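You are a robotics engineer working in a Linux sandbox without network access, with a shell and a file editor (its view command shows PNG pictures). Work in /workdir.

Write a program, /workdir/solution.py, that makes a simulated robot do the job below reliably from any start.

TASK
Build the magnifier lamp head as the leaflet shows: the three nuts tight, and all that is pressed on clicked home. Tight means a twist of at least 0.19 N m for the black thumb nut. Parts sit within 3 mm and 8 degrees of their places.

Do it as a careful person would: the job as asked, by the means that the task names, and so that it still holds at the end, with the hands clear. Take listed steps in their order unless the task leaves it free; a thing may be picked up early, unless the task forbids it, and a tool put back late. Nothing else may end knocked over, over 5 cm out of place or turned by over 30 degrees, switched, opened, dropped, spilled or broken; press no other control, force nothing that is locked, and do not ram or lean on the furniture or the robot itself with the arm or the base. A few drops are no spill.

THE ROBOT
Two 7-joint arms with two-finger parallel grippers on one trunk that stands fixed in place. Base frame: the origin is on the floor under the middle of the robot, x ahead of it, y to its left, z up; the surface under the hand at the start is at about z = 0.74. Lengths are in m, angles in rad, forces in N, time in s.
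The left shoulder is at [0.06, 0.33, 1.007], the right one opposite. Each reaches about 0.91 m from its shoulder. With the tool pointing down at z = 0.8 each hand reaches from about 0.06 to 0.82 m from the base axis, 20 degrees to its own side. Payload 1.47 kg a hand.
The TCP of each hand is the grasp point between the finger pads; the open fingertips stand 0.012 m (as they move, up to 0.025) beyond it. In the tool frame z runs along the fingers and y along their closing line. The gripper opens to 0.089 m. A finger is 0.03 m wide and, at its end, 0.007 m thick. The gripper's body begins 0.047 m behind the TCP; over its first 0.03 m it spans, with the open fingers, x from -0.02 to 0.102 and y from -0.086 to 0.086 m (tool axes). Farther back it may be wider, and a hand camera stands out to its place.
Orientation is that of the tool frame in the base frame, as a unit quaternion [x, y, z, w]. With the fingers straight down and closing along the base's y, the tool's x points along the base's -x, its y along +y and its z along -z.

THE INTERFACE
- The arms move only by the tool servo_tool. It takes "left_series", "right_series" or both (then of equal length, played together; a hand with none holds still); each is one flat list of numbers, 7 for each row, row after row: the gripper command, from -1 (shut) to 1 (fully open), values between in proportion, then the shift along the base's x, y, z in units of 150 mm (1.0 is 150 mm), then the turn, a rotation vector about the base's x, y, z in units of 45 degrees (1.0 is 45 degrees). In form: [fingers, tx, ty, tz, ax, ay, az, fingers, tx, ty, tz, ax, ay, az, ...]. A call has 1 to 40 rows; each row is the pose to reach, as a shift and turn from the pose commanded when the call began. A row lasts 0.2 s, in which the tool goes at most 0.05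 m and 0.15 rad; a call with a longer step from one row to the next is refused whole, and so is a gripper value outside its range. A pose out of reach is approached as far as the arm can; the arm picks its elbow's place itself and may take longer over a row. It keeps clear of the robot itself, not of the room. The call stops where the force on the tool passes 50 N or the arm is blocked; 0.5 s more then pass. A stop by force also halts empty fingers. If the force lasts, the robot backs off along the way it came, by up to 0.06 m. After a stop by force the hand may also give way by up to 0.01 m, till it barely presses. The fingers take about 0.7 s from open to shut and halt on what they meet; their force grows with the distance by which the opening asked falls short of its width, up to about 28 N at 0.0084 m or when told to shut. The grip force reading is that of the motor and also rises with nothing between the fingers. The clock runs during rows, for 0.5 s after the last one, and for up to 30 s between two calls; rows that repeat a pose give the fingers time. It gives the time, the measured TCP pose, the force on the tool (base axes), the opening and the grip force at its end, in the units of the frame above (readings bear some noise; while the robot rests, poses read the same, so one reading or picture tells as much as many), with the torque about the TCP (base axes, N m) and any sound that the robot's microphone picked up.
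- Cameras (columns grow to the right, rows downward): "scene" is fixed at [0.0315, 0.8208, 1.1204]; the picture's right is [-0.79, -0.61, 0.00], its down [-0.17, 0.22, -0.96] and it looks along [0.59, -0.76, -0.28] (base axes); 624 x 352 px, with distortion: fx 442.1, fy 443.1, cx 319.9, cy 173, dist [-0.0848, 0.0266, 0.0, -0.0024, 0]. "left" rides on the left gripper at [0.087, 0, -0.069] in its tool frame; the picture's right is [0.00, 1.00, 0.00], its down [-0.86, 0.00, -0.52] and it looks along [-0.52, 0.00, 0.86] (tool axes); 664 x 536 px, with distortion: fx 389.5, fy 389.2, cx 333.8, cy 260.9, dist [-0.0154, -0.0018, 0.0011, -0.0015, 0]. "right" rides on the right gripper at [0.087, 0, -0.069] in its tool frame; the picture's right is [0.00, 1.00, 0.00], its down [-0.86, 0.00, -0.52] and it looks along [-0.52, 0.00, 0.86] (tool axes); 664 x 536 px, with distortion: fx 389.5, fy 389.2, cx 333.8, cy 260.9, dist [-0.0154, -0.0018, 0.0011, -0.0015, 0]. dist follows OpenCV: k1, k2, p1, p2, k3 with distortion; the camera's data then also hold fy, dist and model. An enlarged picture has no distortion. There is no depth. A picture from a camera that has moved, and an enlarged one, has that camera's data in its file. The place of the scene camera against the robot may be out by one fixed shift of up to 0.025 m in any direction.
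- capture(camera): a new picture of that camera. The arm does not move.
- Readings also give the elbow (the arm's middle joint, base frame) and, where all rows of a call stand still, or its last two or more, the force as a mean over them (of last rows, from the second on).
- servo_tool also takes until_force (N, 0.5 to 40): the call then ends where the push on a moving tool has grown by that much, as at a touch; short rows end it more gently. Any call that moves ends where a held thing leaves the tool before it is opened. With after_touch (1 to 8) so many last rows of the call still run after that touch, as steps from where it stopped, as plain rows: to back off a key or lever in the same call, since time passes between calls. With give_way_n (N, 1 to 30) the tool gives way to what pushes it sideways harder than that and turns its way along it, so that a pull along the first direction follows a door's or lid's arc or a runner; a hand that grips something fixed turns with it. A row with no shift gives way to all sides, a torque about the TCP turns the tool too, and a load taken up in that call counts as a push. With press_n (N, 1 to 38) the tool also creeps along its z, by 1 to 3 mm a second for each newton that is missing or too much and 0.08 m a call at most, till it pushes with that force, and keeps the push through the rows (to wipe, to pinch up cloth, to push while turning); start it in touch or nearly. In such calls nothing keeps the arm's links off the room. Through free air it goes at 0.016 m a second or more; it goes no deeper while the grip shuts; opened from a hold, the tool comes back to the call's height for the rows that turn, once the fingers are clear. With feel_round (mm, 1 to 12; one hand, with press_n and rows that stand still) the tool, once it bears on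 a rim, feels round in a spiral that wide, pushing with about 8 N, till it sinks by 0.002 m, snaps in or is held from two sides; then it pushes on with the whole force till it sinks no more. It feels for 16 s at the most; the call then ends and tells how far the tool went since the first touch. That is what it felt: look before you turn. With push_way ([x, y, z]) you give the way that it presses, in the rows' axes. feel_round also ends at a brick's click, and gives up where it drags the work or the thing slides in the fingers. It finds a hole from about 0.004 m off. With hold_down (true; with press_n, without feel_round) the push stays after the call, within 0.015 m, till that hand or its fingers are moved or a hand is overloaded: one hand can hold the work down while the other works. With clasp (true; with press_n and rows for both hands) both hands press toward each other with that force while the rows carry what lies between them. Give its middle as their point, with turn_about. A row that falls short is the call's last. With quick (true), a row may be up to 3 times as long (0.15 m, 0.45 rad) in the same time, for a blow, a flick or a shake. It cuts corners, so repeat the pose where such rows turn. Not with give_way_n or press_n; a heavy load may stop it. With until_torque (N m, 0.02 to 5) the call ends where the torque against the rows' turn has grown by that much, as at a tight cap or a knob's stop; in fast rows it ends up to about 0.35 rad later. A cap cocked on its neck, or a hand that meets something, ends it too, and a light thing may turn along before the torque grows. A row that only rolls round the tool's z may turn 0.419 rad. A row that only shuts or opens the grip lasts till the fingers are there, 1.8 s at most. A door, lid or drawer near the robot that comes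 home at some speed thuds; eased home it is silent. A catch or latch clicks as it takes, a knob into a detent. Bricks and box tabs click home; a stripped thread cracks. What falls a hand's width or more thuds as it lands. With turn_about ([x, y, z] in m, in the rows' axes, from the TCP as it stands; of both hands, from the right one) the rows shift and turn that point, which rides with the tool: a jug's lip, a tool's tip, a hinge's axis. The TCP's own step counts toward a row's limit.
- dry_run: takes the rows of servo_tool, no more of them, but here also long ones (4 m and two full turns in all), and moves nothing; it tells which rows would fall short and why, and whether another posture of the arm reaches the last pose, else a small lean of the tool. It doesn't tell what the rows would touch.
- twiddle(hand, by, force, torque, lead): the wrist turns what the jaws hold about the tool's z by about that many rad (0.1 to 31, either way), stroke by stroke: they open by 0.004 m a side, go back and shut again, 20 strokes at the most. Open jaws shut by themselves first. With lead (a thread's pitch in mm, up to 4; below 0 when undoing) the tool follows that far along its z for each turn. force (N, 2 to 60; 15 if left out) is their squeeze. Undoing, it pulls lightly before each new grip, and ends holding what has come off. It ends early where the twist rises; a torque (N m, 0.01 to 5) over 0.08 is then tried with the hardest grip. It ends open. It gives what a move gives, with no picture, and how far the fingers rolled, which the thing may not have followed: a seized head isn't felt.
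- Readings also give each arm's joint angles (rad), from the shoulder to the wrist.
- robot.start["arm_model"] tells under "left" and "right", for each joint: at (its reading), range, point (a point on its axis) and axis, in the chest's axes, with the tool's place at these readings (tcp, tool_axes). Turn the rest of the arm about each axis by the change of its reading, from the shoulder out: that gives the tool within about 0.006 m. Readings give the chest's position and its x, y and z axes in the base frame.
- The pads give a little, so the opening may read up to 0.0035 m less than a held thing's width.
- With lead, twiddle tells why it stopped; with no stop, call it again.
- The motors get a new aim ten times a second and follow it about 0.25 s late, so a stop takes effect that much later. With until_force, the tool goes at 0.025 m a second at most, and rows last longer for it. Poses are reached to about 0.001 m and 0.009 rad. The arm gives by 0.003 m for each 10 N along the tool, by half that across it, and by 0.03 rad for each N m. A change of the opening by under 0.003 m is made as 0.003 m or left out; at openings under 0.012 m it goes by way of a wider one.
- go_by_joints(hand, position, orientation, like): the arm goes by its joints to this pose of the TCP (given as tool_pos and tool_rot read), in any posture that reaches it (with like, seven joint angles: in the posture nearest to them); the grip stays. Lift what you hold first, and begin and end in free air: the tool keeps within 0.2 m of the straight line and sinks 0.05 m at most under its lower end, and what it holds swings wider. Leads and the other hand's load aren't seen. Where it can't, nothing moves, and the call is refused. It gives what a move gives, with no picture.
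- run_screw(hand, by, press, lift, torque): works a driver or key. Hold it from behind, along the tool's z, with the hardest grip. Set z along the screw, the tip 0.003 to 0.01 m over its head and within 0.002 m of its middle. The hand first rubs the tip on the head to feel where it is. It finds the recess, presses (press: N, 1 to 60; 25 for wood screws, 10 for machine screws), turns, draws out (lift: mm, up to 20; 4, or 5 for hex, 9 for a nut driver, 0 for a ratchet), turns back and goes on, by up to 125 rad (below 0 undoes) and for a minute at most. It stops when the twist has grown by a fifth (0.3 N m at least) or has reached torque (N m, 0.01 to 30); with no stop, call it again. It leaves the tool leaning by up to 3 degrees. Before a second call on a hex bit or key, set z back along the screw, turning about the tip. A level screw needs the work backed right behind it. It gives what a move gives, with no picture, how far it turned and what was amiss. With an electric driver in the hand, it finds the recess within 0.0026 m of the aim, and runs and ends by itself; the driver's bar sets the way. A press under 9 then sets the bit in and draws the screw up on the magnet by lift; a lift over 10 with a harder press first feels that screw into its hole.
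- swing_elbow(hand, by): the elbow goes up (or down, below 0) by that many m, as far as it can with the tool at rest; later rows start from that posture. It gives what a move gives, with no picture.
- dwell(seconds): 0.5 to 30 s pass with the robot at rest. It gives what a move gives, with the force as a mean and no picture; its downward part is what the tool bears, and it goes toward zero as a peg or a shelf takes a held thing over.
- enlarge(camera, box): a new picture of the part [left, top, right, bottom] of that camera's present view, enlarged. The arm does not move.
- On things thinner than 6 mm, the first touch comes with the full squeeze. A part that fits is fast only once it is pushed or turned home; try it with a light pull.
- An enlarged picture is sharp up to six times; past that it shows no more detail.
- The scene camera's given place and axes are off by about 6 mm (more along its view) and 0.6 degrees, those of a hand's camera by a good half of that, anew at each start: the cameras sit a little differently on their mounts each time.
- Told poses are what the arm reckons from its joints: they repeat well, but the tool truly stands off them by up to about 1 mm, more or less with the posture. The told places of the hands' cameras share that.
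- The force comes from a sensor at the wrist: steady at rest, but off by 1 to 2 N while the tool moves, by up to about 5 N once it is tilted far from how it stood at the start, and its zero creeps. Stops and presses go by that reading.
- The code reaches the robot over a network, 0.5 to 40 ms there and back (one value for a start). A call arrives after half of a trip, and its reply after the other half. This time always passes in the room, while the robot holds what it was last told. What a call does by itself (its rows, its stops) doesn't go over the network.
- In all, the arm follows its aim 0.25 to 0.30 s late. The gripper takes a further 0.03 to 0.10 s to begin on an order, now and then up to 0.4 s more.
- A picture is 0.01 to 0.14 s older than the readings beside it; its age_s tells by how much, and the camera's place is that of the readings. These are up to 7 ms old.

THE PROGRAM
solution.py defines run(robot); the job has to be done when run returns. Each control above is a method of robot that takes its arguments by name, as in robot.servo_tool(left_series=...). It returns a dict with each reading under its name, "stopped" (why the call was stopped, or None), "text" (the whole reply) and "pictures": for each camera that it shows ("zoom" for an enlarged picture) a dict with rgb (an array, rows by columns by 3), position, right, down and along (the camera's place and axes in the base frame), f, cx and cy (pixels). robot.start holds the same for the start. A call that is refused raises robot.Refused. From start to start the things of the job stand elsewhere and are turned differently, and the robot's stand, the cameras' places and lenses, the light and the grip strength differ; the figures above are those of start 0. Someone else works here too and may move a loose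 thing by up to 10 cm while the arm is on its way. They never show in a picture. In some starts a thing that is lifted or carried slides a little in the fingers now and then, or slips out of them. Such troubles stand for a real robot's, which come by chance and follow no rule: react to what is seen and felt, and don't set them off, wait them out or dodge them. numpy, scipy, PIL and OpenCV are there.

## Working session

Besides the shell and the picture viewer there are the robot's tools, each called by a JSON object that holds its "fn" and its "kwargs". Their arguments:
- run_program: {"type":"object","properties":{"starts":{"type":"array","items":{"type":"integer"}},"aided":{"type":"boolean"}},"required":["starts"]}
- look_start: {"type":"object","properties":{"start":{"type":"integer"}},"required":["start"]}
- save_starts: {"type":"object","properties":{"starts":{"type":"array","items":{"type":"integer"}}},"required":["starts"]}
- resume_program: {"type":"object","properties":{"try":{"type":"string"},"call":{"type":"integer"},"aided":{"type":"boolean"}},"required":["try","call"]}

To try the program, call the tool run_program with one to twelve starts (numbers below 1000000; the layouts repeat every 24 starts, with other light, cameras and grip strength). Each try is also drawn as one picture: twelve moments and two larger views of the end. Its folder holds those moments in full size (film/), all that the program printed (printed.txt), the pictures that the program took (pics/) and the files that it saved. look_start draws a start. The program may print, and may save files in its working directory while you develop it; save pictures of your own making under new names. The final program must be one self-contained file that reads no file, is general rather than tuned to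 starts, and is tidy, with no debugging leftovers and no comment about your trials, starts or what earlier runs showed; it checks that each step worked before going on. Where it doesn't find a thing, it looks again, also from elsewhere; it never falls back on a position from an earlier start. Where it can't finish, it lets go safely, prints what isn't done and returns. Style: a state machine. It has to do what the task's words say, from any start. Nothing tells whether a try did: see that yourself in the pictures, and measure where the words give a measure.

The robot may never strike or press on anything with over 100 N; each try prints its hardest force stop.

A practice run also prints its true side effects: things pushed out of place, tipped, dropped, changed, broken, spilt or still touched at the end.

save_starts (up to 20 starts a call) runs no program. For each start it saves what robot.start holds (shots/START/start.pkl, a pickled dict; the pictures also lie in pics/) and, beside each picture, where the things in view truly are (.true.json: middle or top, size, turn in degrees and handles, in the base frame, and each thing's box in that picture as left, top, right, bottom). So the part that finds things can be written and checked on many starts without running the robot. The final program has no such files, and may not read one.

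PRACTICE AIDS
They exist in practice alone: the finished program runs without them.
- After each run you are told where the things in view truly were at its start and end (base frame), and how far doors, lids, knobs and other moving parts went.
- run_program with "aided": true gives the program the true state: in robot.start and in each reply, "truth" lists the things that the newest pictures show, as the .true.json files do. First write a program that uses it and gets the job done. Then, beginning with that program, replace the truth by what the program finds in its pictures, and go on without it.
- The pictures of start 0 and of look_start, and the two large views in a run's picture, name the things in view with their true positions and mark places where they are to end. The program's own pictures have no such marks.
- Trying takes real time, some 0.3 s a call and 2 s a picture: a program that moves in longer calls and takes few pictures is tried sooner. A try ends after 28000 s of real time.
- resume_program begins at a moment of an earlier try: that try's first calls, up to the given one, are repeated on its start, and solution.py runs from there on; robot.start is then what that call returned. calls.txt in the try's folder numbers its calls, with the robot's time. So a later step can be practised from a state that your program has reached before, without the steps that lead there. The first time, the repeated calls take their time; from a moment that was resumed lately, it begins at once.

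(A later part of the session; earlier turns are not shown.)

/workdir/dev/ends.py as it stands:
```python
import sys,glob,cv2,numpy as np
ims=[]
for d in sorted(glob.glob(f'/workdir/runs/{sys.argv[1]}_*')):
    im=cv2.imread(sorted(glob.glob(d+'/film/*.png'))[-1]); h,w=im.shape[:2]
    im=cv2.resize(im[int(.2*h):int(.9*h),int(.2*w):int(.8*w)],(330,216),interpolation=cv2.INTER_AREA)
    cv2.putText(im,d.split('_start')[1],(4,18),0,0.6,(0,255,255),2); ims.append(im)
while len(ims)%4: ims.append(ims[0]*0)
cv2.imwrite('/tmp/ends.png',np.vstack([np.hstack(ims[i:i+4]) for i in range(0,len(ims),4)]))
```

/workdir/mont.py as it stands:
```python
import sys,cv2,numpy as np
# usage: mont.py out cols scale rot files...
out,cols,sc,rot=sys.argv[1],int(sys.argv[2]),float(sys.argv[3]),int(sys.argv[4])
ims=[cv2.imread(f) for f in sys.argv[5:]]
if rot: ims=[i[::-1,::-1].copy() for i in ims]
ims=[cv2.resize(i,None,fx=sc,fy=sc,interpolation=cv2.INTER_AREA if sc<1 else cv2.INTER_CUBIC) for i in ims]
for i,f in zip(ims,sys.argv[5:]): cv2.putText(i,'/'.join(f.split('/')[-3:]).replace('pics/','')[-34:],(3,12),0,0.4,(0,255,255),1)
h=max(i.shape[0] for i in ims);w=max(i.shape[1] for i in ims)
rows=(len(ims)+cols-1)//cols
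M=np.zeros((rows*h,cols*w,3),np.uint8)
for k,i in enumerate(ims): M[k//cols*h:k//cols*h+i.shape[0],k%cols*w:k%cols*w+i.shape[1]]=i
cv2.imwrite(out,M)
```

View /tmp/ends.png

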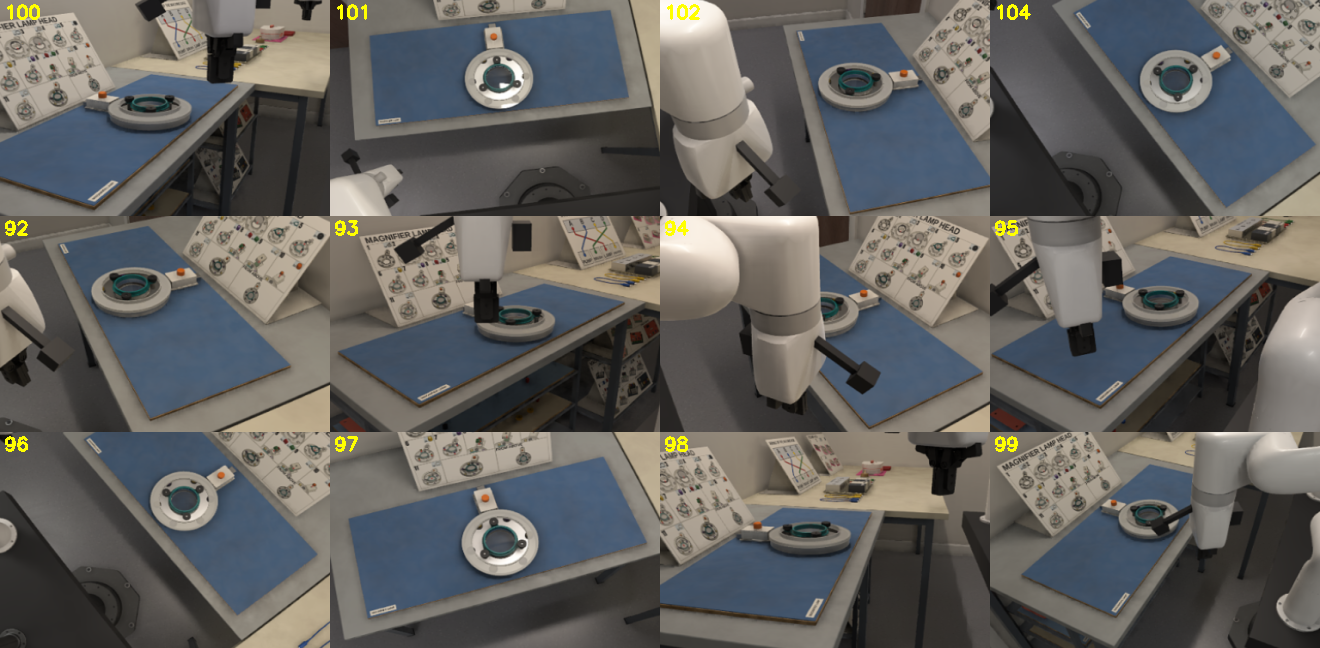

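{"fn": "run_program", "kwargs": {"starts": [103,105,106,107,108,109,110,111,112,113,114,115]}}

```text
start 103: the program ran to its end; ended at 2806 s after 2183 calls; force stops 0; side effects: none; picture: runs/056_start103/film.png
truly, at the start (base frame, m): cushion ring middle [0.746, -0.223, 0.754], turned -90.0 degrees; magnifier lens middle [0.621, -0.223, 0.757], turned -90.0 degrees; clamp ring middle [0.676, -0.082, 0.756], turned 105.0 degrees; black thumb nut middle [0.576, -0.033, 0.757], turned 179.0 degrees; black thumb nut middle [0.489, -0.085, 0.757], turned 165.0 degrees; black thumb nut middle [0.531, -0.202, 0.757], turned 19.0 degrees; yellow bulb unit middle [0.648, 0.239, 0.759], turned 52.0 degrees; yellow bulb unit middle [0.459, 0.08, 0.749], turned 85.0 degrees; yellow bulb unit middle [0.506, 0.41, 0.759], turned -29.0 degrees; purple bulb unit middle [0.56, 0.337, 0.759], turned 26.0 degrees; purple bulb unit middle [0.557, 0.525, 0.749], turned 17.0 degrees; purple bulb unit middle [0.465, 0.305, 0.749], turned 100.0 degrees; lamp driver middle [0.774, -0.305, 0.757], turned 118.0 degrees; red plug-in fuse middle [0.572, -0.15, 0.755], turned 106.0 degrees; neck hood middle [0.769, 0.187, 0.768], turned -90.0 degrees; dimmer knob middle [0.798, -0.033, 0.758], turned 179.0 degrees
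truly, at the end (base frame, m): cushion ring middle [0.603, 0.11, 0.762], turned -52.0 degrees; magnifier lens middle [0.604, 0.109, 0.774], turned -59.0 degrees; clamp ring middle [0.599, 0.101, 0.788], turned 150.0 degrees; black thumb nut middle [0.573, 0.058, 0.792], turned 160.0 degrees; black thumb nut middle [0.663, 0.109, 0.792], turned 152.0 degrees; black thumb nut middle [0.574, 0.162, 0.792], turned 22.0 degrees; yellow bulb unit middle [0.603, 0.025, 0.767], turned 38.0 degrees; yellow bulb unit middle [0.676, 0.151, 0.767], turned -11.0 degrees; yellow bulb unit middle [0.531, 0.152, 0.767], turned -64.0 degrees; purple bulb unit middle [0.604, 0.193, 0.767], turned 11.0 degrees; purple bulb unit middle [0.676, 0.067, 0.767], turned 57.0 degrees; purple bulb unit middle [0.53, 0.068, 0.767], turned -81.0 degrees; red plug-in fuse middle [0.766, 0.108, 0.768], turned 90.0 degrees; neck hood middle [0.746, 0.108, 0.777], turned -90.0 degrees; dimmer knob middle [0.746, 0.108, 0.794], turned -159.0 degrees; diffuser ring middle [0.603, 0.109, 0.782], turned -122.0 degrees
The lamp head is built.

start 105: the program ran to its end; ended at 2871 s after 2265 calls; force stops 0; side effects: none; picture: runs/056_start105/film.png
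truly, at the start (base frame, m): cushion ring middle [0.783, -0.354, 0.754], turned 174.0 degrees; magnifier lens middle [0.671, -0.323, 0.757], turned -90.0 degrees; clamp ring middle [0.81, -0.181, 0.756], turned 93.0 degrees; black thumb nut middle [0.641, -0.403, 0.749], turned -18.0 degrees; black thumb nut middle [0.551, -0.155, 0.757], turned 20.0 degrees; black thumb nut middle [0.589, -0.307, 0.757], turned 87.0 degrees; yellow bulb unit middle [0.653, 0.138, 0.759], turned -89.0 degrees; yellow bulb unit middle [0.514, 0.302, 0.749], turned -92.0 degrees; yellow bulb unit middle [0.575, 0.217, 0.759], turned 7.0 degrees; purple bulb unit middle [0.552, 0.337, 0.759], turned 15.0 degrees; purple bulb unit middle [0.52, 0.041, 0.749], turned -61.0 degrees; purple bulb unit middle [0.538, 0.419, 0.749], turned 59.0 degrees; lamp driver middle [0.696, -0.15, 0.76], turned -85.0 degrees; red plug-in fuse middle [0.719, -0.207, 0.755], turned 122.0 degrees; neck hood middle [0.819, 0.087, 0.768], turned -90.0 degrees; dimmer knob middle [0.819, -0.071, 0.758], turned -90.0 degrees
truly, at the end (base frame, m): cushion ring middle [0.62, -0.008, 0.762], turned -154.0 degrees; magnifier lens middle [0.62, -0.008, 0.774], turned -60.0 degrees; clamp ring middle [0.616, -0.017, 0.788], turned 150.0 degrees; black thumb nut middle [0.68, -0.009, 0.792], turned -6.0 degrees; black thumb nut middle [0.59, 0.044, 0.792], turned 20.0 degrees; black thumb nut middle [0.59, -0.06, 0.792], turned 82.0 degrees; yellow bulb unit middle [0.62, -0.092, 0.767], turned -106.0 degrees; yellow bulb unit middle [0.693, 0.033, 0.767], turned 37.0 degrees; yellow bulb unit middle [0.548, 0.034, 0.767], turned -18.0 degrees; purple bulb unit middle [0.693, -0.051, 0.767], turned -25.0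 degrees; purple bulb unit middle [0.547, -0.05, 0.767], turned -60.0 degrees; purple bulb unit middle [0.621, 0.076, 0.767], turned -124.0 degrees; lamp driver middle [0.751, -0.009, 0.769], turned -90.0 degrees; red plug-in fuse middle [0.783, -0.009, 0.768], turned 90.0 degrees; neck hood middle [0.763, -0.009, 0.777], turned -91.0 degrees; dimmer knob middle [0.763, -0.009, 0.794], turned -82.0 degrees
The lamp head is built.

start 106: the program ran to its end; ended at 8003 s after 5620 calls; force stops 0; side effects: none; picture: runs/056_start106/film.png
truly, at the start (base frame, m): cushion ring middle [0.76, -0.275, 0.754], turned 3.0 degrees; magnifier lens middle [0.563, -0.289, 0.757], turned 10.0 degrees; clamp ring middle [0.741, -0.133, 0.756], turned -90.0 degrees; black thumb nut middle [0.632, -0.097, 0.757], turned 135.0 degrees; black thumb nut middle [0.476, -0.078, 0.749], turned -2.0 degrees; black thumb nut middle [0.644, -0.245, 0.757], turned 64.0 degrees; yellow bulb unit middle [0.539, 0.197, 0.759], turned -90.0 degrees; yellow bulb unit middle [0.499, 0.311, 0.759], turned 55.0 degrees; yellow bulb unit middle [0.668, 0.467, 0.749], turned 1.0 degrees; purple bulb unit middle [0.511, 0.247, 0.759], turned 145.0 degrees; purple bulb unit middle [0.502, 0.404, 0.759], turned -90.0 degrees; purple bulb unit middle [0.499, 0.21, 0.759], turned 13.0 degrees; lamp driver middle [0.46, -0.136, 0.753], turned 111.0 degrees; red plug-in fuse middle [0.626, -0.15, 0.755], turned 171.0 degrees; neck hood middle [0.769, 0.137, 0.768], turned -90.0 degrees; dimmer knob middle [0.769, -0.021, 0.758], turned -90.0 degrees
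truly, at the end (base frame, m): cushion ring middle [0.604, 0.062, 0.762], turned 41.0 degrees; magnifier lens middle [0.604, 0.062, 0.774], turned 46.0 degrees; clamp ring middle [0.614, 0.062, 0.788], turned -86.0 degrees; black thumb nut middle [0.664, 0.067, 0.793], turned -97.0 degrees; black thumb nut middle [0.474, -0.079, 0.749], turned -3.0 degrees; black thumb nut middle [0.616, -0.294, 0.757], turned 58.0 degrees; yellow bulb unit middle [0.539, 0.195, 0.759], turned -90.0 degrees; yellow bulb unit middle [0.499, 0.309, 0.759], turned 55.0 degrees; yellow bulb unit middle [0.668, 0.467, 0.749], turned 1.0 degrees; purple bulb unit middle [0.511, 0.245, 0.759], turned 145.0 degrees; purple bulb unit middle [0.502, 0.402, 0.759], turned -90.0 degrees; purple bulb unit middle [0.499, 0.208, 0.759], turned 13.0 degrees; lamp driver middle [0.46, -0.136, 0.753], turned 111.0 degrees; red plug-in fuse middle [0.626, -0.152, 0.755], turned 171.0 degrees; neck hood middle [0.769, 0.135, 0.768], turned -90.0 degrees; dimmer knob middle [0.769, -0.023, 0.758], turned -90.0 degrees
INSPECT: the thumb nut is not where it was
Not done: thumb nut not fitted, thumb nut not fitted, thumb nut not fitted, yellow bulb unit not fitted, yellow bulb unit not fitted, yellow bulb unit not fitted, purple bulb unit not fitted, purple bulb unit not fitted, purple bulb unit not fitted, fuse not fitted, lamp driver not fitted, neck hood not fitted, dimmer knob not fitted, diffuser ring not fitted, thumb nut not tight, thumb nut not tight, thumb nut not tight

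start 107: the program ran to its end; ended at 2879 s after 2269 calls; force stops 0; side effects: none; picture: runs/056_start107/film.png
truly, at the start (base frame, m): cushion ring middle [0.545, -0.349, 0.754], turned 144.0 degrees; magnifier lens middle [0.73, -0.312, 0.757], turned -9.0 degrees; clamp ring middle [0.791, -0.183, 0.756], turned -90.0 degrees; black thumb nut middle [0.597, 0.197, 0.757], turned 28.0 degrees; black thumb nut middle [0.522, 0.052, 0.747], turned 52.0 degrees; black thumb nut middle [0.563, -0.254, 0.757], turned 82.0 degrees; yellow bulb unit middle [0.681, 0.159, 0.759], turned 114.0 degrees; yellow bulb unit middle [0.576, 0.417, 0.749], turned 94.0 degrees; yellow bulb unit middle [0.542, 0.302, 0.759], turned 154.0 degrees; purple bulb unit middle [0.517, 0.42, 0.749], turned -84.0 degrees; purple bulb unit middle [0.518, 0.135, 0.749], turned 115.0 degrees; purple bulb unit middle [0.664, 0.209, 0.759], turned 129.0 degrees; lamp driver middle [0.519, -0.147, 0.755], turned -56.0 degrees; red plug-in fuse middle [0.686, -0.237, 0.755], turned -142.0 degrees; neck hood middle [0.819, 0.087, 0.768], turned -90.0 degrees; dimmer knob middle [0.701, -0.182, 0.758], turned -5.0 degrees
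truly, at the end (base frame, m): magnifier lens middle [0.628, -0.017, 0.774], turned 25.0 degrees; clamp ring middle [0.638, -0.017, 0.788], turned -91.0 degrees; black thumb nut middle [0.597, -0.069, 0.792], turned -12.0 degrees; black thumb nut middle [0.598, 0.035, 0.792], turned 47.0 degrees; black thumb nut middle [0.688, -0.018, 0.792], turned 58.0 degrees; yellow bulb unit middle [0.555, 0.025, 0.767], turned 96.0 degrees; yellow bulb unit middle [0.627, -0.101, 0.767], turned 48.0 degrees; yellow bulb unit middle [0.701, 0.024, 0.767], turned 135.0 degrees; purple bulb unit middle [0.628, 0.067, 0.767], turned -89.0 degrees; purple bulb unit middle [0.7, -0.06, 0.767], turned 92.0 degrees; purple bulb unit middle [0.555, -0.059, 0.767], turned 97.0 degrees; lamp driver middle [0.759, -0.018, 0.769], turned -90.0 degrees; red plug-in fuse middle [0.791, -0.019, 0.768], turned 90.0 degrees; neck hood middle [0.771, -0.019, 0.777], turned -91.0 degrees; dimmer knob middle [0.771, -0.019, 0.794], turned -1.0 degrees; diffuser ring middle [0.628, -0.017, 0.782], turned -110.0 degrees
INSPECT: the purple bulb unit is not where it was
The lamp head is built.

start 108: the program ran to its end; ended at 2653 s after 2101 calls; force stops 0; side effects: none; picture: runs/056_start108/film.png
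truly, at the start (base frame, m): cushion ring middle [0.646, -0.373, 0.754], turned -90.0 degrees; magnifier lens middle [0.525, -0.404, 0.757], turned 6.0 degrees; clamp ring middle [0.641, -0.233, 0.756], turned -90.0 degrees; black thumb nut middle [0.37, -0.193, 0.752], turned -102.0 degrees; black thumb nut middle [0.632, -0.459, 0.747], turned -79.0 degrees; black thumb nut middle [0.439, -0.34, 0.757], turned 3.0 degrees; yellow bulb unit middle [0.439, 0.097, 0.759], turned -90.0 degrees; yellow bulb unit middle [0.455, 0.271, 0.759], turned -136.0 degrees; yellow bulb unit middle [0.431, 0.366, 0.749], turned -147.0 degrees; purple bulb unit middle [0.379, 0.363, 0.749], turned -123.0 degrees; purple bulb unit middle [0.4, 0.317, 0.759], turned -33.0 degrees; purple bulb unit middle [0.367, 0.223, 0.749], turned 82.0 degrees; lamp driver middle [0.374, -0.263, 0.757], turned 134.0 degrees; red plug-in fuse middle [0.449, -0.384, 0.755], turned 20.0 degrees; neck hood middle [0.669, 0.037, 0.768], turned -90.0 degrees; dimmer knob middle [0.669, -0.121, 0.758], turned -90.0 degrees
truly, at the end (base frame, m): cushion ring middle [0.503, -0.04, 0.762], turned -47.0 degrees; magnifier lens middle [0.504, -0.04, 0.774], turned 53.0 degrees; clamp ring middle [0.514, -0.04, 0.788], turned -91.0 degrees; black thumb nut middle [0.472, -0.092, 0.792], turned 1.0 degrees; black thumb nut middle [0.563, -0.041, 0.792], turned -72.0 degrees; black thumb nut middle [0.474, 0.012, 0.792], turned 32.0 degrees; yellow bulb unit middle [0.577, 0.0, 0.767], turned -94.0 degrees; yellow bulb unit middle [0.431, 0.003, 0.767], turned -168.0 degrees; yellow bulb unit middle [0.502, -0.124, 0.767], turned 159.0 degrees; purple bulb unit middle [0.505, 0.044, 0.767], turned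 -9.0 degrees; purple bulb unit middle [0.575, -0.084, 0.767], turned -76.0 degrees; purple bulb unit middle [0.43, -0.081, 0.767], turned -51.0 degrees; lamp driver middle [0.634, -0.043, 0.769], turned 89.0 degrees; neck hood middle [0.646, -0.043, 0.777], turned -91.0 degrees; dimmer knob middle [0.646, -0.043, 0.794], turned -75.0 degrees; diffuser ring middle [0.503, -0.04, 0.782], turned -124.0 degrees
The lamp head is built.

start 109: the program ran to its end; ended at 2799 s after 2143 calls; force stops 0; side effects: none; picture: runs/056_start109/film.png
truly, at the start (base frame, m): cushion ring middle [0.745, -0.403, 0.754], turned 23.0 degrees; magnifier lens middle [0.621, -0.373, 0.757], turned -90.0 degrees; clamp ring middle [0.741, -0.233, 0.756], turned -90.0 degrees; black thumb nut middle [0.535, -0.434, 0.757], turned 100.0 degrees; black thumb nut middle [0.575, -0.2, 0.757], turned 51.0 degrees; black thumb nut middle [0.649, -0.248, 0.757], turned 159.0 degrees; yellow bulb unit middle [0.652, 0.118, 0.759], turned 6.0 degrees; yellow bulb unit middle [0.52, 0.373, 0.749], turned -83.0 degrees; yellow bulb unit middle [0.492, 0.093, 0.759], turned 161.0 degrees; purple bulb unit middle [0.505, 0.287, 0.759], turned 144.0 degrees; purple bulb unit middle [0.494, 0.241, 0.759], turned 92.0 degrees; purple bulb unit middle [0.714, 0.133, 0.759], turned -70.0 degrees; lamp driver middle [0.468, -0.322, 0.755], turned 165.0 degrees; red plug-in fuse middle [0.519, -0.277, 0.755], turned -28.0 degrees; neck hood middle [0.769, 0.037, 0.768], turned -90.0 degrees; dimmer knob middle [0.638, -0.199, 0.758], turned 162.0 degrees
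truly, at the end (base frame, m): cushion ring middle [0.604, -0.042, 0.762], turned 48.0 degrees; magnifier lens middle [0.605, -0.042, 0.774], turned -64.0 degrees; clamp ring middle [0.615, -0.042, 0.788], turned -92.0 degrees; black thumb nut middle [0.664, -0.043, 0.792], turned 99.0 degrees; black thumb nut middle [0.576, 0.011, 0.792], turned 53.0 degrees; black thumb nut middle [0.573, -0.093, 0.792], turned 153.0 degrees; yellow bulb unit middle [0.533, 0.002, 0.767], turned -5.0 degrees; yellow bulb unit middle [0.602, -0.126, 0.767], turned -85.0 degrees; yellow bulb unit middle [0.678, -0.002, 0.767], turned 169.0 degrees; purple bulb unit middle [0.531, -0.082, 0.767], turned 110.0 degrees; purple bulb unit middle [0.606, 0.042, 0.767], turned 73.0 degrees; purple bulb unit middle [0.676, -0.086, 0.767], turned -108.0 degrees; lamp driver middle [0.735, -0.045, 0.769], turned 89.0 degrees; red plug-in fuse middle [0.767, -0.046, 0.768], turned 89.0 degrees; neck hood middle [0.747, -0.045, 0.777], turned -91.0 degrees; dimmer knob middle [0.747, -0.045, 0.794], turned 172.0 degrees
ALIGN: the diffuser ring has moved in the fingers
ALIGN: the fingers hold 0.0 mm, not the diffuser ring
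The lamp head is built.

start 110: the program ran to its end; ended at 2812 s after 2208 calls; force stops 0; side effects: none; picture: runs/056_start110/film.png
truly, at the start (base frame, m): cushion ring middle [0.791, -0.268, 0.754], turned 175.0 degrees; magnifier lens middle [0.527, -0.292, 0.757], turned -23.0 degrees; clamp ring middle [0.741, -0.133, 0.756], turned -90.0 degrees; black thumb nut middle [0.478, -0.175, 0.752], turned 106.0 degrees; black thumb nut middle [0.469, -0.107, 0.747], turned -138.0 degrees; black thumb nut middle [0.625, -0.192, 0.757], turned -80.0 degrees; yellow bulb unit middle [0.577, 0.184, 0.759], turned 164.0 degrees; yellow bulb unit middle [0.467, 0.096, 0.749], turned 172.0 degrees; yellow bulb unit middle [0.53, 0.477, 0.749], turned 178.0 degrees; purple bulb unit middle [0.549, 0.282, 0.759], turned 11.0 degrees; purple bulb unit middle [0.469, 0.208, 0.749], turned -88.0 degrees; purple bulb unit middle [0.491, 0.404, 0.759], turned 138.0 degrees; lamp driver middle [0.667, -0.339, 0.76], turned -2.0 degrees; red plug-in fuse middle [0.711, -0.227, 0.755], turned 26.0 degrees; neck hood middle [0.769, 0.137, 0.768], turned -90.0 degrees; dimmer knob middle [0.769, -0.021, 0.758], turned -90.0 degrees
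truly, at the end (base frame, m): cushion ring middle [0.604, 0.058, 0.762], turned -154.0 degrees; magnifier lens middle [0.605, 0.059, 0.774], turned 4.0 degrees; clamp ring middle [0.615, 0.059, 0.788], turned -90.0 degrees; black thumb nut middle [0.665, 0.059, 0.792], turned -77.0 degrees; black thumb nut middle [0.575, 0.111, 0.792], turned -142.0 degrees; black thumb nut middle [0.575, 0.007, 0.792], turned -86.0 degrees; yellow bulb unit middle [0.604, -0.025, 0.767], turned 153.0 degrees; yellow bulb unit middle [0.532, 0.101, 0.767], turned -54.0 degrees; yellow bulb unit middle [0.678, 0.101, 0.767], turned 89.0 degrees; purple bulb unit middle [0.605, 0.143, 0.767], turned -9.0 degrees; purple bulb unit middle [0.677, 0.017, 0.767], turned 77.0 degrees; purple bulb unit middle [0.532, 0.017, 0.767], turned 93.0 degrees; red plug-in fuse middle [0.768, 0.058, 0.768], turned 90.0 degrees; neck hood middle [0.748, 0.058, 0.777], turned -90.0 degrees; dimmer knob middle [0.748, 0.058, 0.794], turned -81.0 degrees; diffuser ring middle [0.605, 0.059, 0.782], turned -109.0 degrees
INSPECT: the dimmer knob is not where it was
The lamp head is built.

start 111: the program ran to its end; ended at 2543 s after 1984 calls; force stops 0; side effects: none; picture: runs/056_start111/film.png
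truly, at the start (base frame, m): cushion ring middle [0.646, -0.373, 0.754], turned -90.0 degrees; magnifier lens middle [0.491, -0.411, 0.757], turned 93.0 degrees; clamp ring middle [0.625, -0.244, 0.756], turned 89.0 degrees; black thumb nut middle [0.375, -0.05, 0.749], turned 86.0 degrees; black thumb nut middle [0.431, -0.243, 0.757], turned -90.0 degrees; black thumb nut middle [0.566, -0.381, 0.757], turned 3.0 degrees; yellow bulb unit middle [0.539, 0.127, 0.759], turned 33.0 degrees; yellow bulb unit middle [0.368, 0.059, 0.749], turned 168.0 degrees; yellow bulb unit middle [0.574, 0.141, 0.759], turned -89.0 degrees; purple bulb unit middle [0.398, 0.249, 0.759], turned 12.0 degrees; purple bulb unit middle [0.377, 0.187, 0.749], turned -75.0 degrees; purple bulb unit middle [0.399, 0.137, 0.759], turned -50.0 degrees; lamp driver middle [0.459, -0.194, 0.76], turned -135.0 degrees; red plug-in fuse middle [0.404, -0.304, 0.755], turned -145.0 degrees; neck hood middle [0.669, 0.037, 0.768], turned -90.0 degrees; dimmer knob middle [0.669, -0.121, 0.758], turned -90.0 degrees
truly, at the end (base frame, m): magnifier lens middle [0.505, -0.042, 0.774], turned 134.0 degrees; clamp ring middle [0.499, -0.05, 0.788], turned 149.0 degrees; black thumb nut middle [0.475, 0.011, 0.792], turned 25.0 degrees; black thumb nut middle [0.473, -0.093, 0.792], turned -128.0 degrees; black thumb nut middle [0.564, -0.043, 0.792], turned -7.0 degrees; yellow bulb unit middle [0.578, -0.002, 0.767], turned 26.0 degrees; yellow bulb unit middle [0.502, -0.126, 0.767], turned 93.0 degrees; yellow bulb unit middle [0.432, 0.002, 0.767], turned -112.0 degrees; purple bulb unit middle [0.576, -0.086, 0.767], turned -21.0 degrees; purple bulb unit middle [0.43, -0.082, 0.767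], turned -101.0 degrees; purple bulb unit middle [0.506, 0.042, 0.767], turned -53.0 degrees; neck hood middle [0.647, -0.045, 0.777], turned -92.0 degrees; dimmer knob middle [0.647, -0.045, 0.794], turned -79.0 degrees; diffuser ring middle [0.504, -0.042, 0.782], turned 155.0 degrees; blue plug middle [0.48, -0.639, 0.746], turned 90.0 degrees; blue plug middle [0.48, -0.681, 0.746], turned 90.0 degrees
The lamp head is built.

start 112: the program ran to its end; ended at 2865 s after 2221 calls; force stops 0; side effects: none; picture: runs/056_start112/film.png
truly, at the start (base frame, m): cushion ring middle [0.546, -0.373, 0.754], turned -90.0 degrees; magnifier lens middle [0.421, -0.373, 0.757], turned -90.0 degrees; clamp ring middle [0.531, -0.241, 0.756], turned -102.0 degrees; black thumb nut middle [0.276, -0.262, 0.749], turned -65.0 degrees; black thumb nut middle [0.376, -0.198, 0.757], turned 75.0 degrees; black thumb nut middle [0.342, -0.273, 0.757], turned -61.0 degrees; yellow bulb unit middle [0.356, 0.091, 0.759], turned 142.0 degrees; yellow bulb unit middle [0.27, 0.323, 0.749], turned 94.0 degrees; yellow bulb unit middle [0.331, 0.217, 0.759], turned 91.0 degrees; purple bulb unit middle [0.277, 0.101, 0.749], turned -13.0 degrees; purple bulb unit middle [0.27, 0.299, 0.749], turned -89.0 degrees; purple bulb unit middle [0.364, 0.263, 0.759], turned 160.0 degrees; lamp driver middle [0.269, -0.105, 0.755], turned -7.0 degrees; red plug-in fuse middle [0.312, -0.359, 0.755], turned -161.0 degrees; neck hood middle [0.569, 0.037, 0.768], turned -90.0 degrees; dimmer knob middle [0.631, -0.312, 0.748], turned -47.0 degrees
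truly, at the end (base frame, m): magnifier lens middle [0.402, -0.038, 0.774], turned -51.0 degrees; clamp ring middle [0.412, -0.04, 0.788], turned -93.0 degrees; black thumb nut middle [0.37, -0.089, 0.792], turned -33.0 degrees; black thumb nut middle [0.374, 0.014, 0.792], turned 80.0 degrees; black thumb nut middle [0.462, -0.041, 0.792], turned -75.0 degrees; yellow bulb unit middle [0.398, -0.123, 0.767], turned 119.0 degrees; yellow bulb unit middle [0.476, 0.0, 0.767], turned 70.0 degrees; yellow bulb unit middle [0.331, 0.006, 0.767], turned 55.0 degrees; purple bulb unit middle [0.405, 0.045, 0.767], turned 130.0 degrees; purple bulb unit middle [0.473, -0.084, 0.767], turned 129.0 degrees; neck hood middle [0.545, -0.045, 0.777], turned -92.0 degrees; dimmer knob middle [0.545, -0.045, 0.794], turned -9.0 degrees; diffuser ring middle [0.402, -0.039, 0.782], turned -123.0 degrees; blue plug middle [0.38, -0.639, 0.746], turned 90.0 degrees; blue plug middle [0.38, -0.681, 0.746], turned 90.0 degrees; blue lead middle [0.469, -0.66, 0.743]
The lamp head is built.

start 113: the program ran to its end; ended at 2796 s after 2188 calls; force stops 0; side effects: none; picture: runs/056_start113/film.png
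truly, at the start (base frame, m): cushion ring middle [0.646, -0.373, 0.754], turned -90.0 degrees; magnifier lens middle [0.457, -0.384, 0.757], turned 1.0 degrees; clamp ring middle [0.665, -0.229, 0.756], turned -169.0 degrees; black thumb nut middle [0.729, -0.361, 0.747], turned -86.0 degrees; black thumb nut middle [0.395, -0.233, 0.757], turned 178.0 degrees; black thumb nut middle [0.468, -0.305, 0.757], turned 125.0 degrees; yellow bulb unit middle [0.549, 0.086, 0.759], turned -53.0 degrees; yellow bulb unit middle [0.416, 0.289, 0.759], turned -82.0 degrees; yellow bulb unit middle [0.497, 0.35, 0.759], turned 19.0 degrees; purple bulb unit middle [0.434, 0.175, 0.759], turned -79.0 degrees; purple bulb unit middle [0.402, 0.25, 0.759], turned 144.0 degrees; purple bulb unit middle [0.414, 0.094, 0.759], turned 71.0 degrees; lamp driver middle [0.662, -0.458, 0.755], turned 173.0 degrees; red plug-in fuse middle [0.542, -0.319, 0.755], turned -106.0 degrees; neck hood middle [0.669, 0.037, 0.768], turned -90.0 degrees; dimmer knob middle [0.669, -0.121, 0.758], turned -90.0 degrees
truly, at the end (base frame, m): cushion ring middle [0.503, -0.042, 0.762], turned -48.0 degrees; magnifier lens middle [0.504, -0.042, 0.774], turned 45.0 degrees; clamp ring middle [0.514, -0.042, 0.788], turned -91.0 degrees; black thumb nut middle [0.563, -0.043, 0.792], turned -96.0 degrees; black thumb nut middle [0.474, 0.011, 0.792], turned -177.0 degrees; black thumb nut middle [0.472, -0.093, 0.792], turned 123.0 degrees; yellow bulb unit middle [0.502, -0.126, 0.767], turned -77.0 degrees; yellow bulb unit middle [0.577, -0.001, 0.767], turned -105.0 degrees; yellow bulb unit middle [0.431, 0.001, 0.767], turned -21.0 degrees; purple bulb unit middle [0.505, 0.042,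 0.767], turned -82.0 degrees; purple bulb unit middle [0.575, -0.085, 0.767], turned 124.0 degrees; purple bulb unit middle [0.43, -0.083, 0.767], turned 52.0 degrees; red plug-in fuse middle [0.666, -0.045, 0.768], turned 89.0 degrees; neck hood middle [0.646, -0.045, 0.777], turned -91.0 degrees; dimmer knob middle [0.646, -0.045, 0.794], turned -80.0 degrees; diffuser ring middle [0.503, -0.042, 0.782], turned -123.0 degrees
ALIGN: the neck hood has moved in the fingers
ALIGN: the neck hood has moved in the fingers
The lamp head is built.

start 114: the program ran to its end; ended at 2955 s after 2332 calls; force stops 0; side effects: none; picture: runs/056_start114/film.png
truly, at the start (base frame, m): cushion ring middle [0.8, -0.276, 0.754], turned -145.0 degrees; magnifier lens middle [0.518, -0.291, 0.757], turned 52.0 degrees; clamp ring middle [0.741, -0.133, 0.756], turned -90.0 degrees; black thumb nut middle [0.629, -0.135, 0.757], turned -57.0 degrees; black thumb nut middle [0.473, -0.107, 0.747], turned -143.0 degrees; black thumb nut middle [0.656, -0.216, 0.757], turned 94.0 degrees; yellow bulb unit middle [0.539, 0.197, 0.759], turned -90.0 degrees; yellow bulb unit middle [0.474, 0.183, 0.749], turned 134.0 degrees; yellow bulb unit middle [0.46, 0.249, 0.749], turned 89.0 degrees; purple bulb unit middle [0.488, 0.318, 0.759], turned 39.0 degrees; purple bulb unit middle [0.493, 0.416, 0.759], turned -136.0 degrees; purple bulb unit middle [0.548, 0.482, 0.749], turned -4.0 degrees; lamp driver middle [0.586, -0.079, 0.76], turned -104.0 degrees; red plug-in fuse middle [0.645, -0.274, 0.755], turned 68.0 degrees; neck hood middle [0.769, 0.137, 0.768], turned -90.0 degrees; dimmer knob middle [0.469, 0.069, 0.748], turned -104.0 degrees
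truly, at the end (base frame, m): magnifier lens middle [0.604, 0.059, 0.774], turned 79.0 degrees; clamp ring middle [0.613, 0.058, 0.788], turned -90.0 degrees; black thumb nut middle [0.573, 0.007, 0.792], turned -63.0 degrees; black thumb nut middle [0.663, 0.058, 0.792], turned -168.0 degrees; black thumb nut middle [0.574, 0.11, 0.792], turned 98.0 degrees; yellow bulb unit middle [0.531, 0.101, 0.767], turned -99.0 degrees; yellow bulb unit middle [0.603, -0.026, 0.767], turned 119.0 degrees; yellow bulb unit middle [0.676, 0.1, 0.767], turned -144.0 degrees; purple bulb unit middle [0.604, 0.142, 0.767], turned 25.0 degrees; purple bulb unit middle [0.53, 0.017, 0.767], turned 180.0 degrees; purple bulb unit middle [0.676, 0.016, 0.767], turned -174.0 degrees; neck hood middle [0.746, 0.058, 0.777], turned -90.0 degrees; dimmer knob middle [0.746, 0.058, 0.794], turned -97.0 degrees; diffuser ring middle [0.603, 0.058, 0.782], turned -130.0 degrees; blue plug middle [0.58, -0.539, 0.746], turned 90.0 degrees; blue plug middle [0.58, -0.581, 0.746], turned 90.0 degrees
INSPECT: the thumb nut is not where it was
The lamp head is built.

start 115: the program ran to its end; ended at 2903 s after 2255 calls; force stops 0; side effects: none; picture: runs/056_start115/film.png
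truly, at the start (base frame, m): cushion ring middle [0.621, -0.4, 0.754], turned -88.0 degrees; magnifier lens middle [0.418, -0.387, 0.757], turned 79.0 degrees; clamp ring middle [0.641, -0.233, 0.756], turned -90.0 degrees; black thumb nut middle [0.553, -0.234, 0.757], turned 106.0 degrees; black thumb nut middle [0.372, -0.195, 0.747], turned -104.0 degrees; black thumb nut middle [0.403, -0.294, 0.757], turned -8.0 degrees; yellow bulb unit middle [0.439, 0.097, 0.759], turned -90.0 degrees; yellow bulb unit middle [0.413, 0.292, 0.759], turned -96.0 degrees; yellow bulb unit middle [0.53, 0.376, 0.749], turned -1.0 degrees; purple bulb unit middle [0.39, 0.355, 0.759], turned -27.0 degrees; purple bulb unit middle [0.371, 0.279, 0.749], turned -27.0 degrees; purple bulb unit middle [0.372, 0.169, 0.749], turned -89.0 degrees; lamp driver middle [0.356, -0.098, 0.75], turned 121.0 degrees; red plug-in fuse middle [0.694, -0.329, 0.755], turned -137.0 degrees; neck hood middle [0.669, 0.037, 0.768], turned -90.0 degrees; dimmer knob middle [0.669, -0.121, 0.758], turned -90.0 degrees
truly, at the end (base frame, m): cushion ring middle [0.5, -0.042, 0.762], turned -59.0 degrees; magnifier lens middle [0.501, -0.041, 0.774], turned 118.0 degrees; clamp ring middle [0.51, -0.042, 0.788], turned -93.0 degrees; black thumb nut middle [0.467, -0.092, 0.792], turned 95.0 degrees; black thumb nut middle [0.474, 0.012, 0.792], turned -114.0 degrees; black thumb nut middle [0.56, -0.045, 0.792], turned -20.0 degrees; yellow bulb unit middle [0.43, 0.004, 0.767], turned -102.0 degrees; yellow bulb unit middle [0.495, -0.126, 0.767], turned 169.0 degrees; yellow bulb unit middle [0.575, -0.004, 0.767], turned 45.0 degrees; purple bulb unit middle [0.571, -0.088, 0.767],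 turned -71.0 degrees; purple bulb unit middle [0.425, -0.079, 0.767], turned 169.0 degrees; purple bulb unit middle [0.505, 0.042, 0.767], turned 88.0 degrees; lamp driver middle [0.631, -0.05, 0.769], turned 87.0 degrees; red plug-in fuse middle [0.663, -0.052, 0.768], turned 86.0 degrees; neck hood middle [0.643, -0.05, 0.777], turned -94.0 degrees; dimmer knob middle [0.643, -0.05, 0.794], turned -80.0 degrees
ALIGN: the thumb nut has moved in the fingers
The lamp head is built.
```

```bash
cd /workdir; cmp solution.py dev/final_055.py && echo unchanged; cat /tmp/idx.py /tmp/mont.py; ls runs/056_start106/pics/*_zoom.png | wc -l; python3 /tmp/idx.py 056_start106 380 1100 | cut -c1-1500; timeout 200 python3 dev/bays.py 056; python3 dev/ends.py 056; python3 - <<'EOF'
import cv2,numpy as np
a=cv2.imread('/tmp/ends.png'); b=cv2.imread('/tmp/bays.png')
t=[cv2.resize(b[r*300:(r+1)*300,c*300:(c+1)*300],(220,220),interpolation=cv2.INTER_AREA) for r in range(3) for c in range(4)]
cv2.imwrite('/tmp/both.png',np.vstack([a,np.hstack(t[:6]),np.hstack(t[6:])]))
EOF
```

```text
unchanged
import sys,glob
run,t0,t1=sys.argv[1],float(sys.argv[2]),float(sys.argv[3])
calls=[l.split() for l in open(f'runs/{run}/calls.txt')]
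en=[(int(c[0]),float(c[1])) for c in calls if c[3]=='enlarge']
pics=sorted(int(f.split('/')[-1].split('_')[0]) for f in glob.glob(f'runs/{run}/pics/*_zoom.png'))
gaps=[(calls[i][0],calls[i][1]) for i in range(1,len(calls)) if float(calls[i][1])-float(calls[i-1][1])>9 and calls[i-1][3]=='enlarge']
print(run,len(en),len(pics),'gaps',gaps)
print(' '.join(f'{p}(c{c}@{t:.0f})' for (c,t),p in zip(en,pics) if t0<t<t1))
import sys,cv2,numpy as np
run,cols,scale=sys.argv[1],int(sys.argv[2]),float(sys.argv[3]); ims=[]
for n in sys.argv[4:]:
    im=cv2.imread(f'runs/{run}/pics/{int(n):03d}_zoom.png')
    im=cv2.resize(im,(int(664*scale),int(536*scale))); cv2.putText(im,n,(5,22),0,0.7,(0,255,255),2); ims.append(im)
while len(ims)%cols: ims.append(ims[0]*0)
cv2.imwrite('/tmp/m.png',np.vstack([np.hstack(ims[i:i+cols]) for i in range(0,len(ims),cols)]))
416
056_start106 416 416 gaps [('97', '152.5'), ('175', '247.4'), ('186', '266.1'), ('359', '498.6'), ('387', '532.5'), ('398', '553.7'), ('409', '575.9'), ('435', '619.2'), ('645', '914.8'), ('664', '949.4'), ('677', '984.5'), ('906', '1325.7'), ('1140', '1644.2'), ('1155', '1681.2'), ('1408', '2055.5'), ('1640', '2376.4'), ('1653', '2407.5'), ('1680', '2452.4'), ('1934', '2821.4'), ('2391', '3456.5'), ('2901', '4170.6'), ('3147', '4516.4'), ('3395', '4876.7'), ('3900', '5584.1'), ('4615', '6570.4'), ('4649', '6622.4'), ('4912', '7000.5'), ('5143', '7319.8'), ('5367', '7646.7'), ('5617', '7996.8')]
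326(c291@387) 330(c294@390) 333(c297@392) 338(c302@398) 341(c305@401) 344(c308@403) 352(c315@412) 357(c320@416) 360(c323@419) 363(c326@422) 368(c331@427) 371(c334@430) 376(c338@437) 379(c341@440) 383(c345@446) 386(c348@449) 390(c352@456) 394(c355@460) 397(c358@465) 401(c361@500) 404(c364@502) 407(c367@505) 410(c370@508) 413(c373@510) 416(c376@513) 420(c380@516) 423(c383@519) 426(c386@522) 432(c391@536) 435(c394@538) 438(c397@541) 443(c402@558) 447(c405@561) 450(c408@564) 456(c414@586) 459(c417@588) 463(c420@591) 471(c428@603) 474(c431@606) 477(c434@608) 484(c440@628) 496(c452@641) 500(c456@644) 501(c457@644) 510(c466@654) 513(c469@656) 569(c522@733) 624(c576@809) 684(c634@890) 688(c638@897) 691(c641@900) 695(c644@902) 698(c647@916) 701(c650@918) 704(c653@921) 708(c657@926) 711(c660@929) 714(c663@933) 722(c670@960) 725(c673@963) 728(c676@965) 735(c683@995) 738(c686@998)
none /workdir/runs/056_start106
```

View /tmp/both.png

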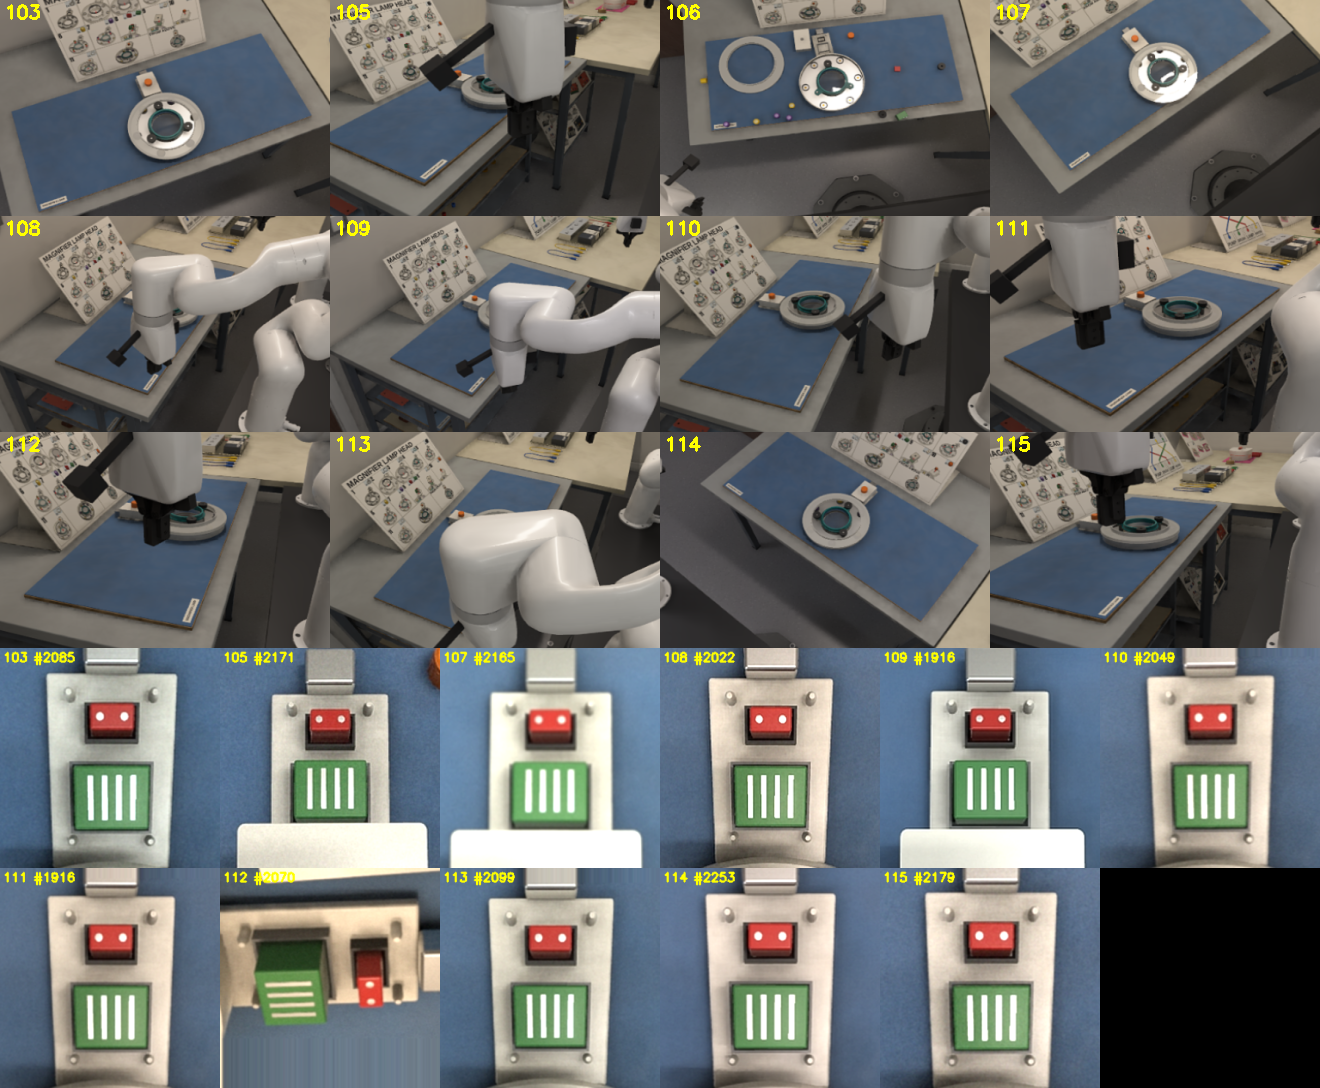

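```bash
cd /workdir; python3 /tmp/mont.py 056_start106 3 0.45 698 701 704 708 711 714 722 725 728; python3 -m pyflakes solution.py 2>/dev/null | head -3; grep -n -E "open\(|pickle|truth|imwrite" solution.py | grep -v "def reopen" | head; grep -n "^import\|^from" solution.py
```

```text
7:import collections
8:import enum
9:import functools
10:import itertools
11:from dataclasses import dataclass, replace, field
13:import cv2
14:import numpy as np
15:from scipy.optimize import least_squares
16:from scipy.spatial.transform import Rotation
```

View /tmp/m.png

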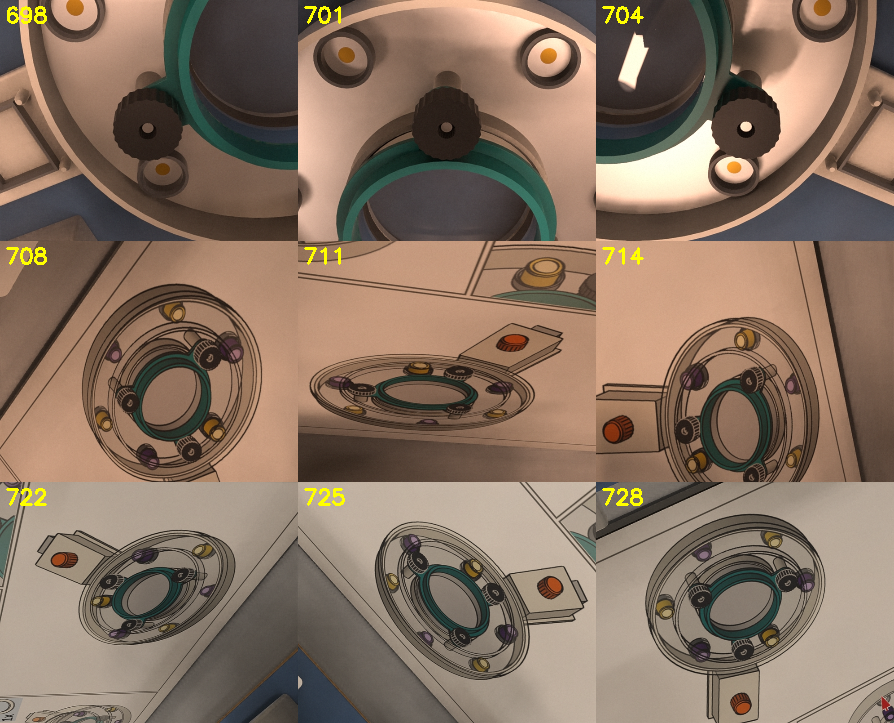

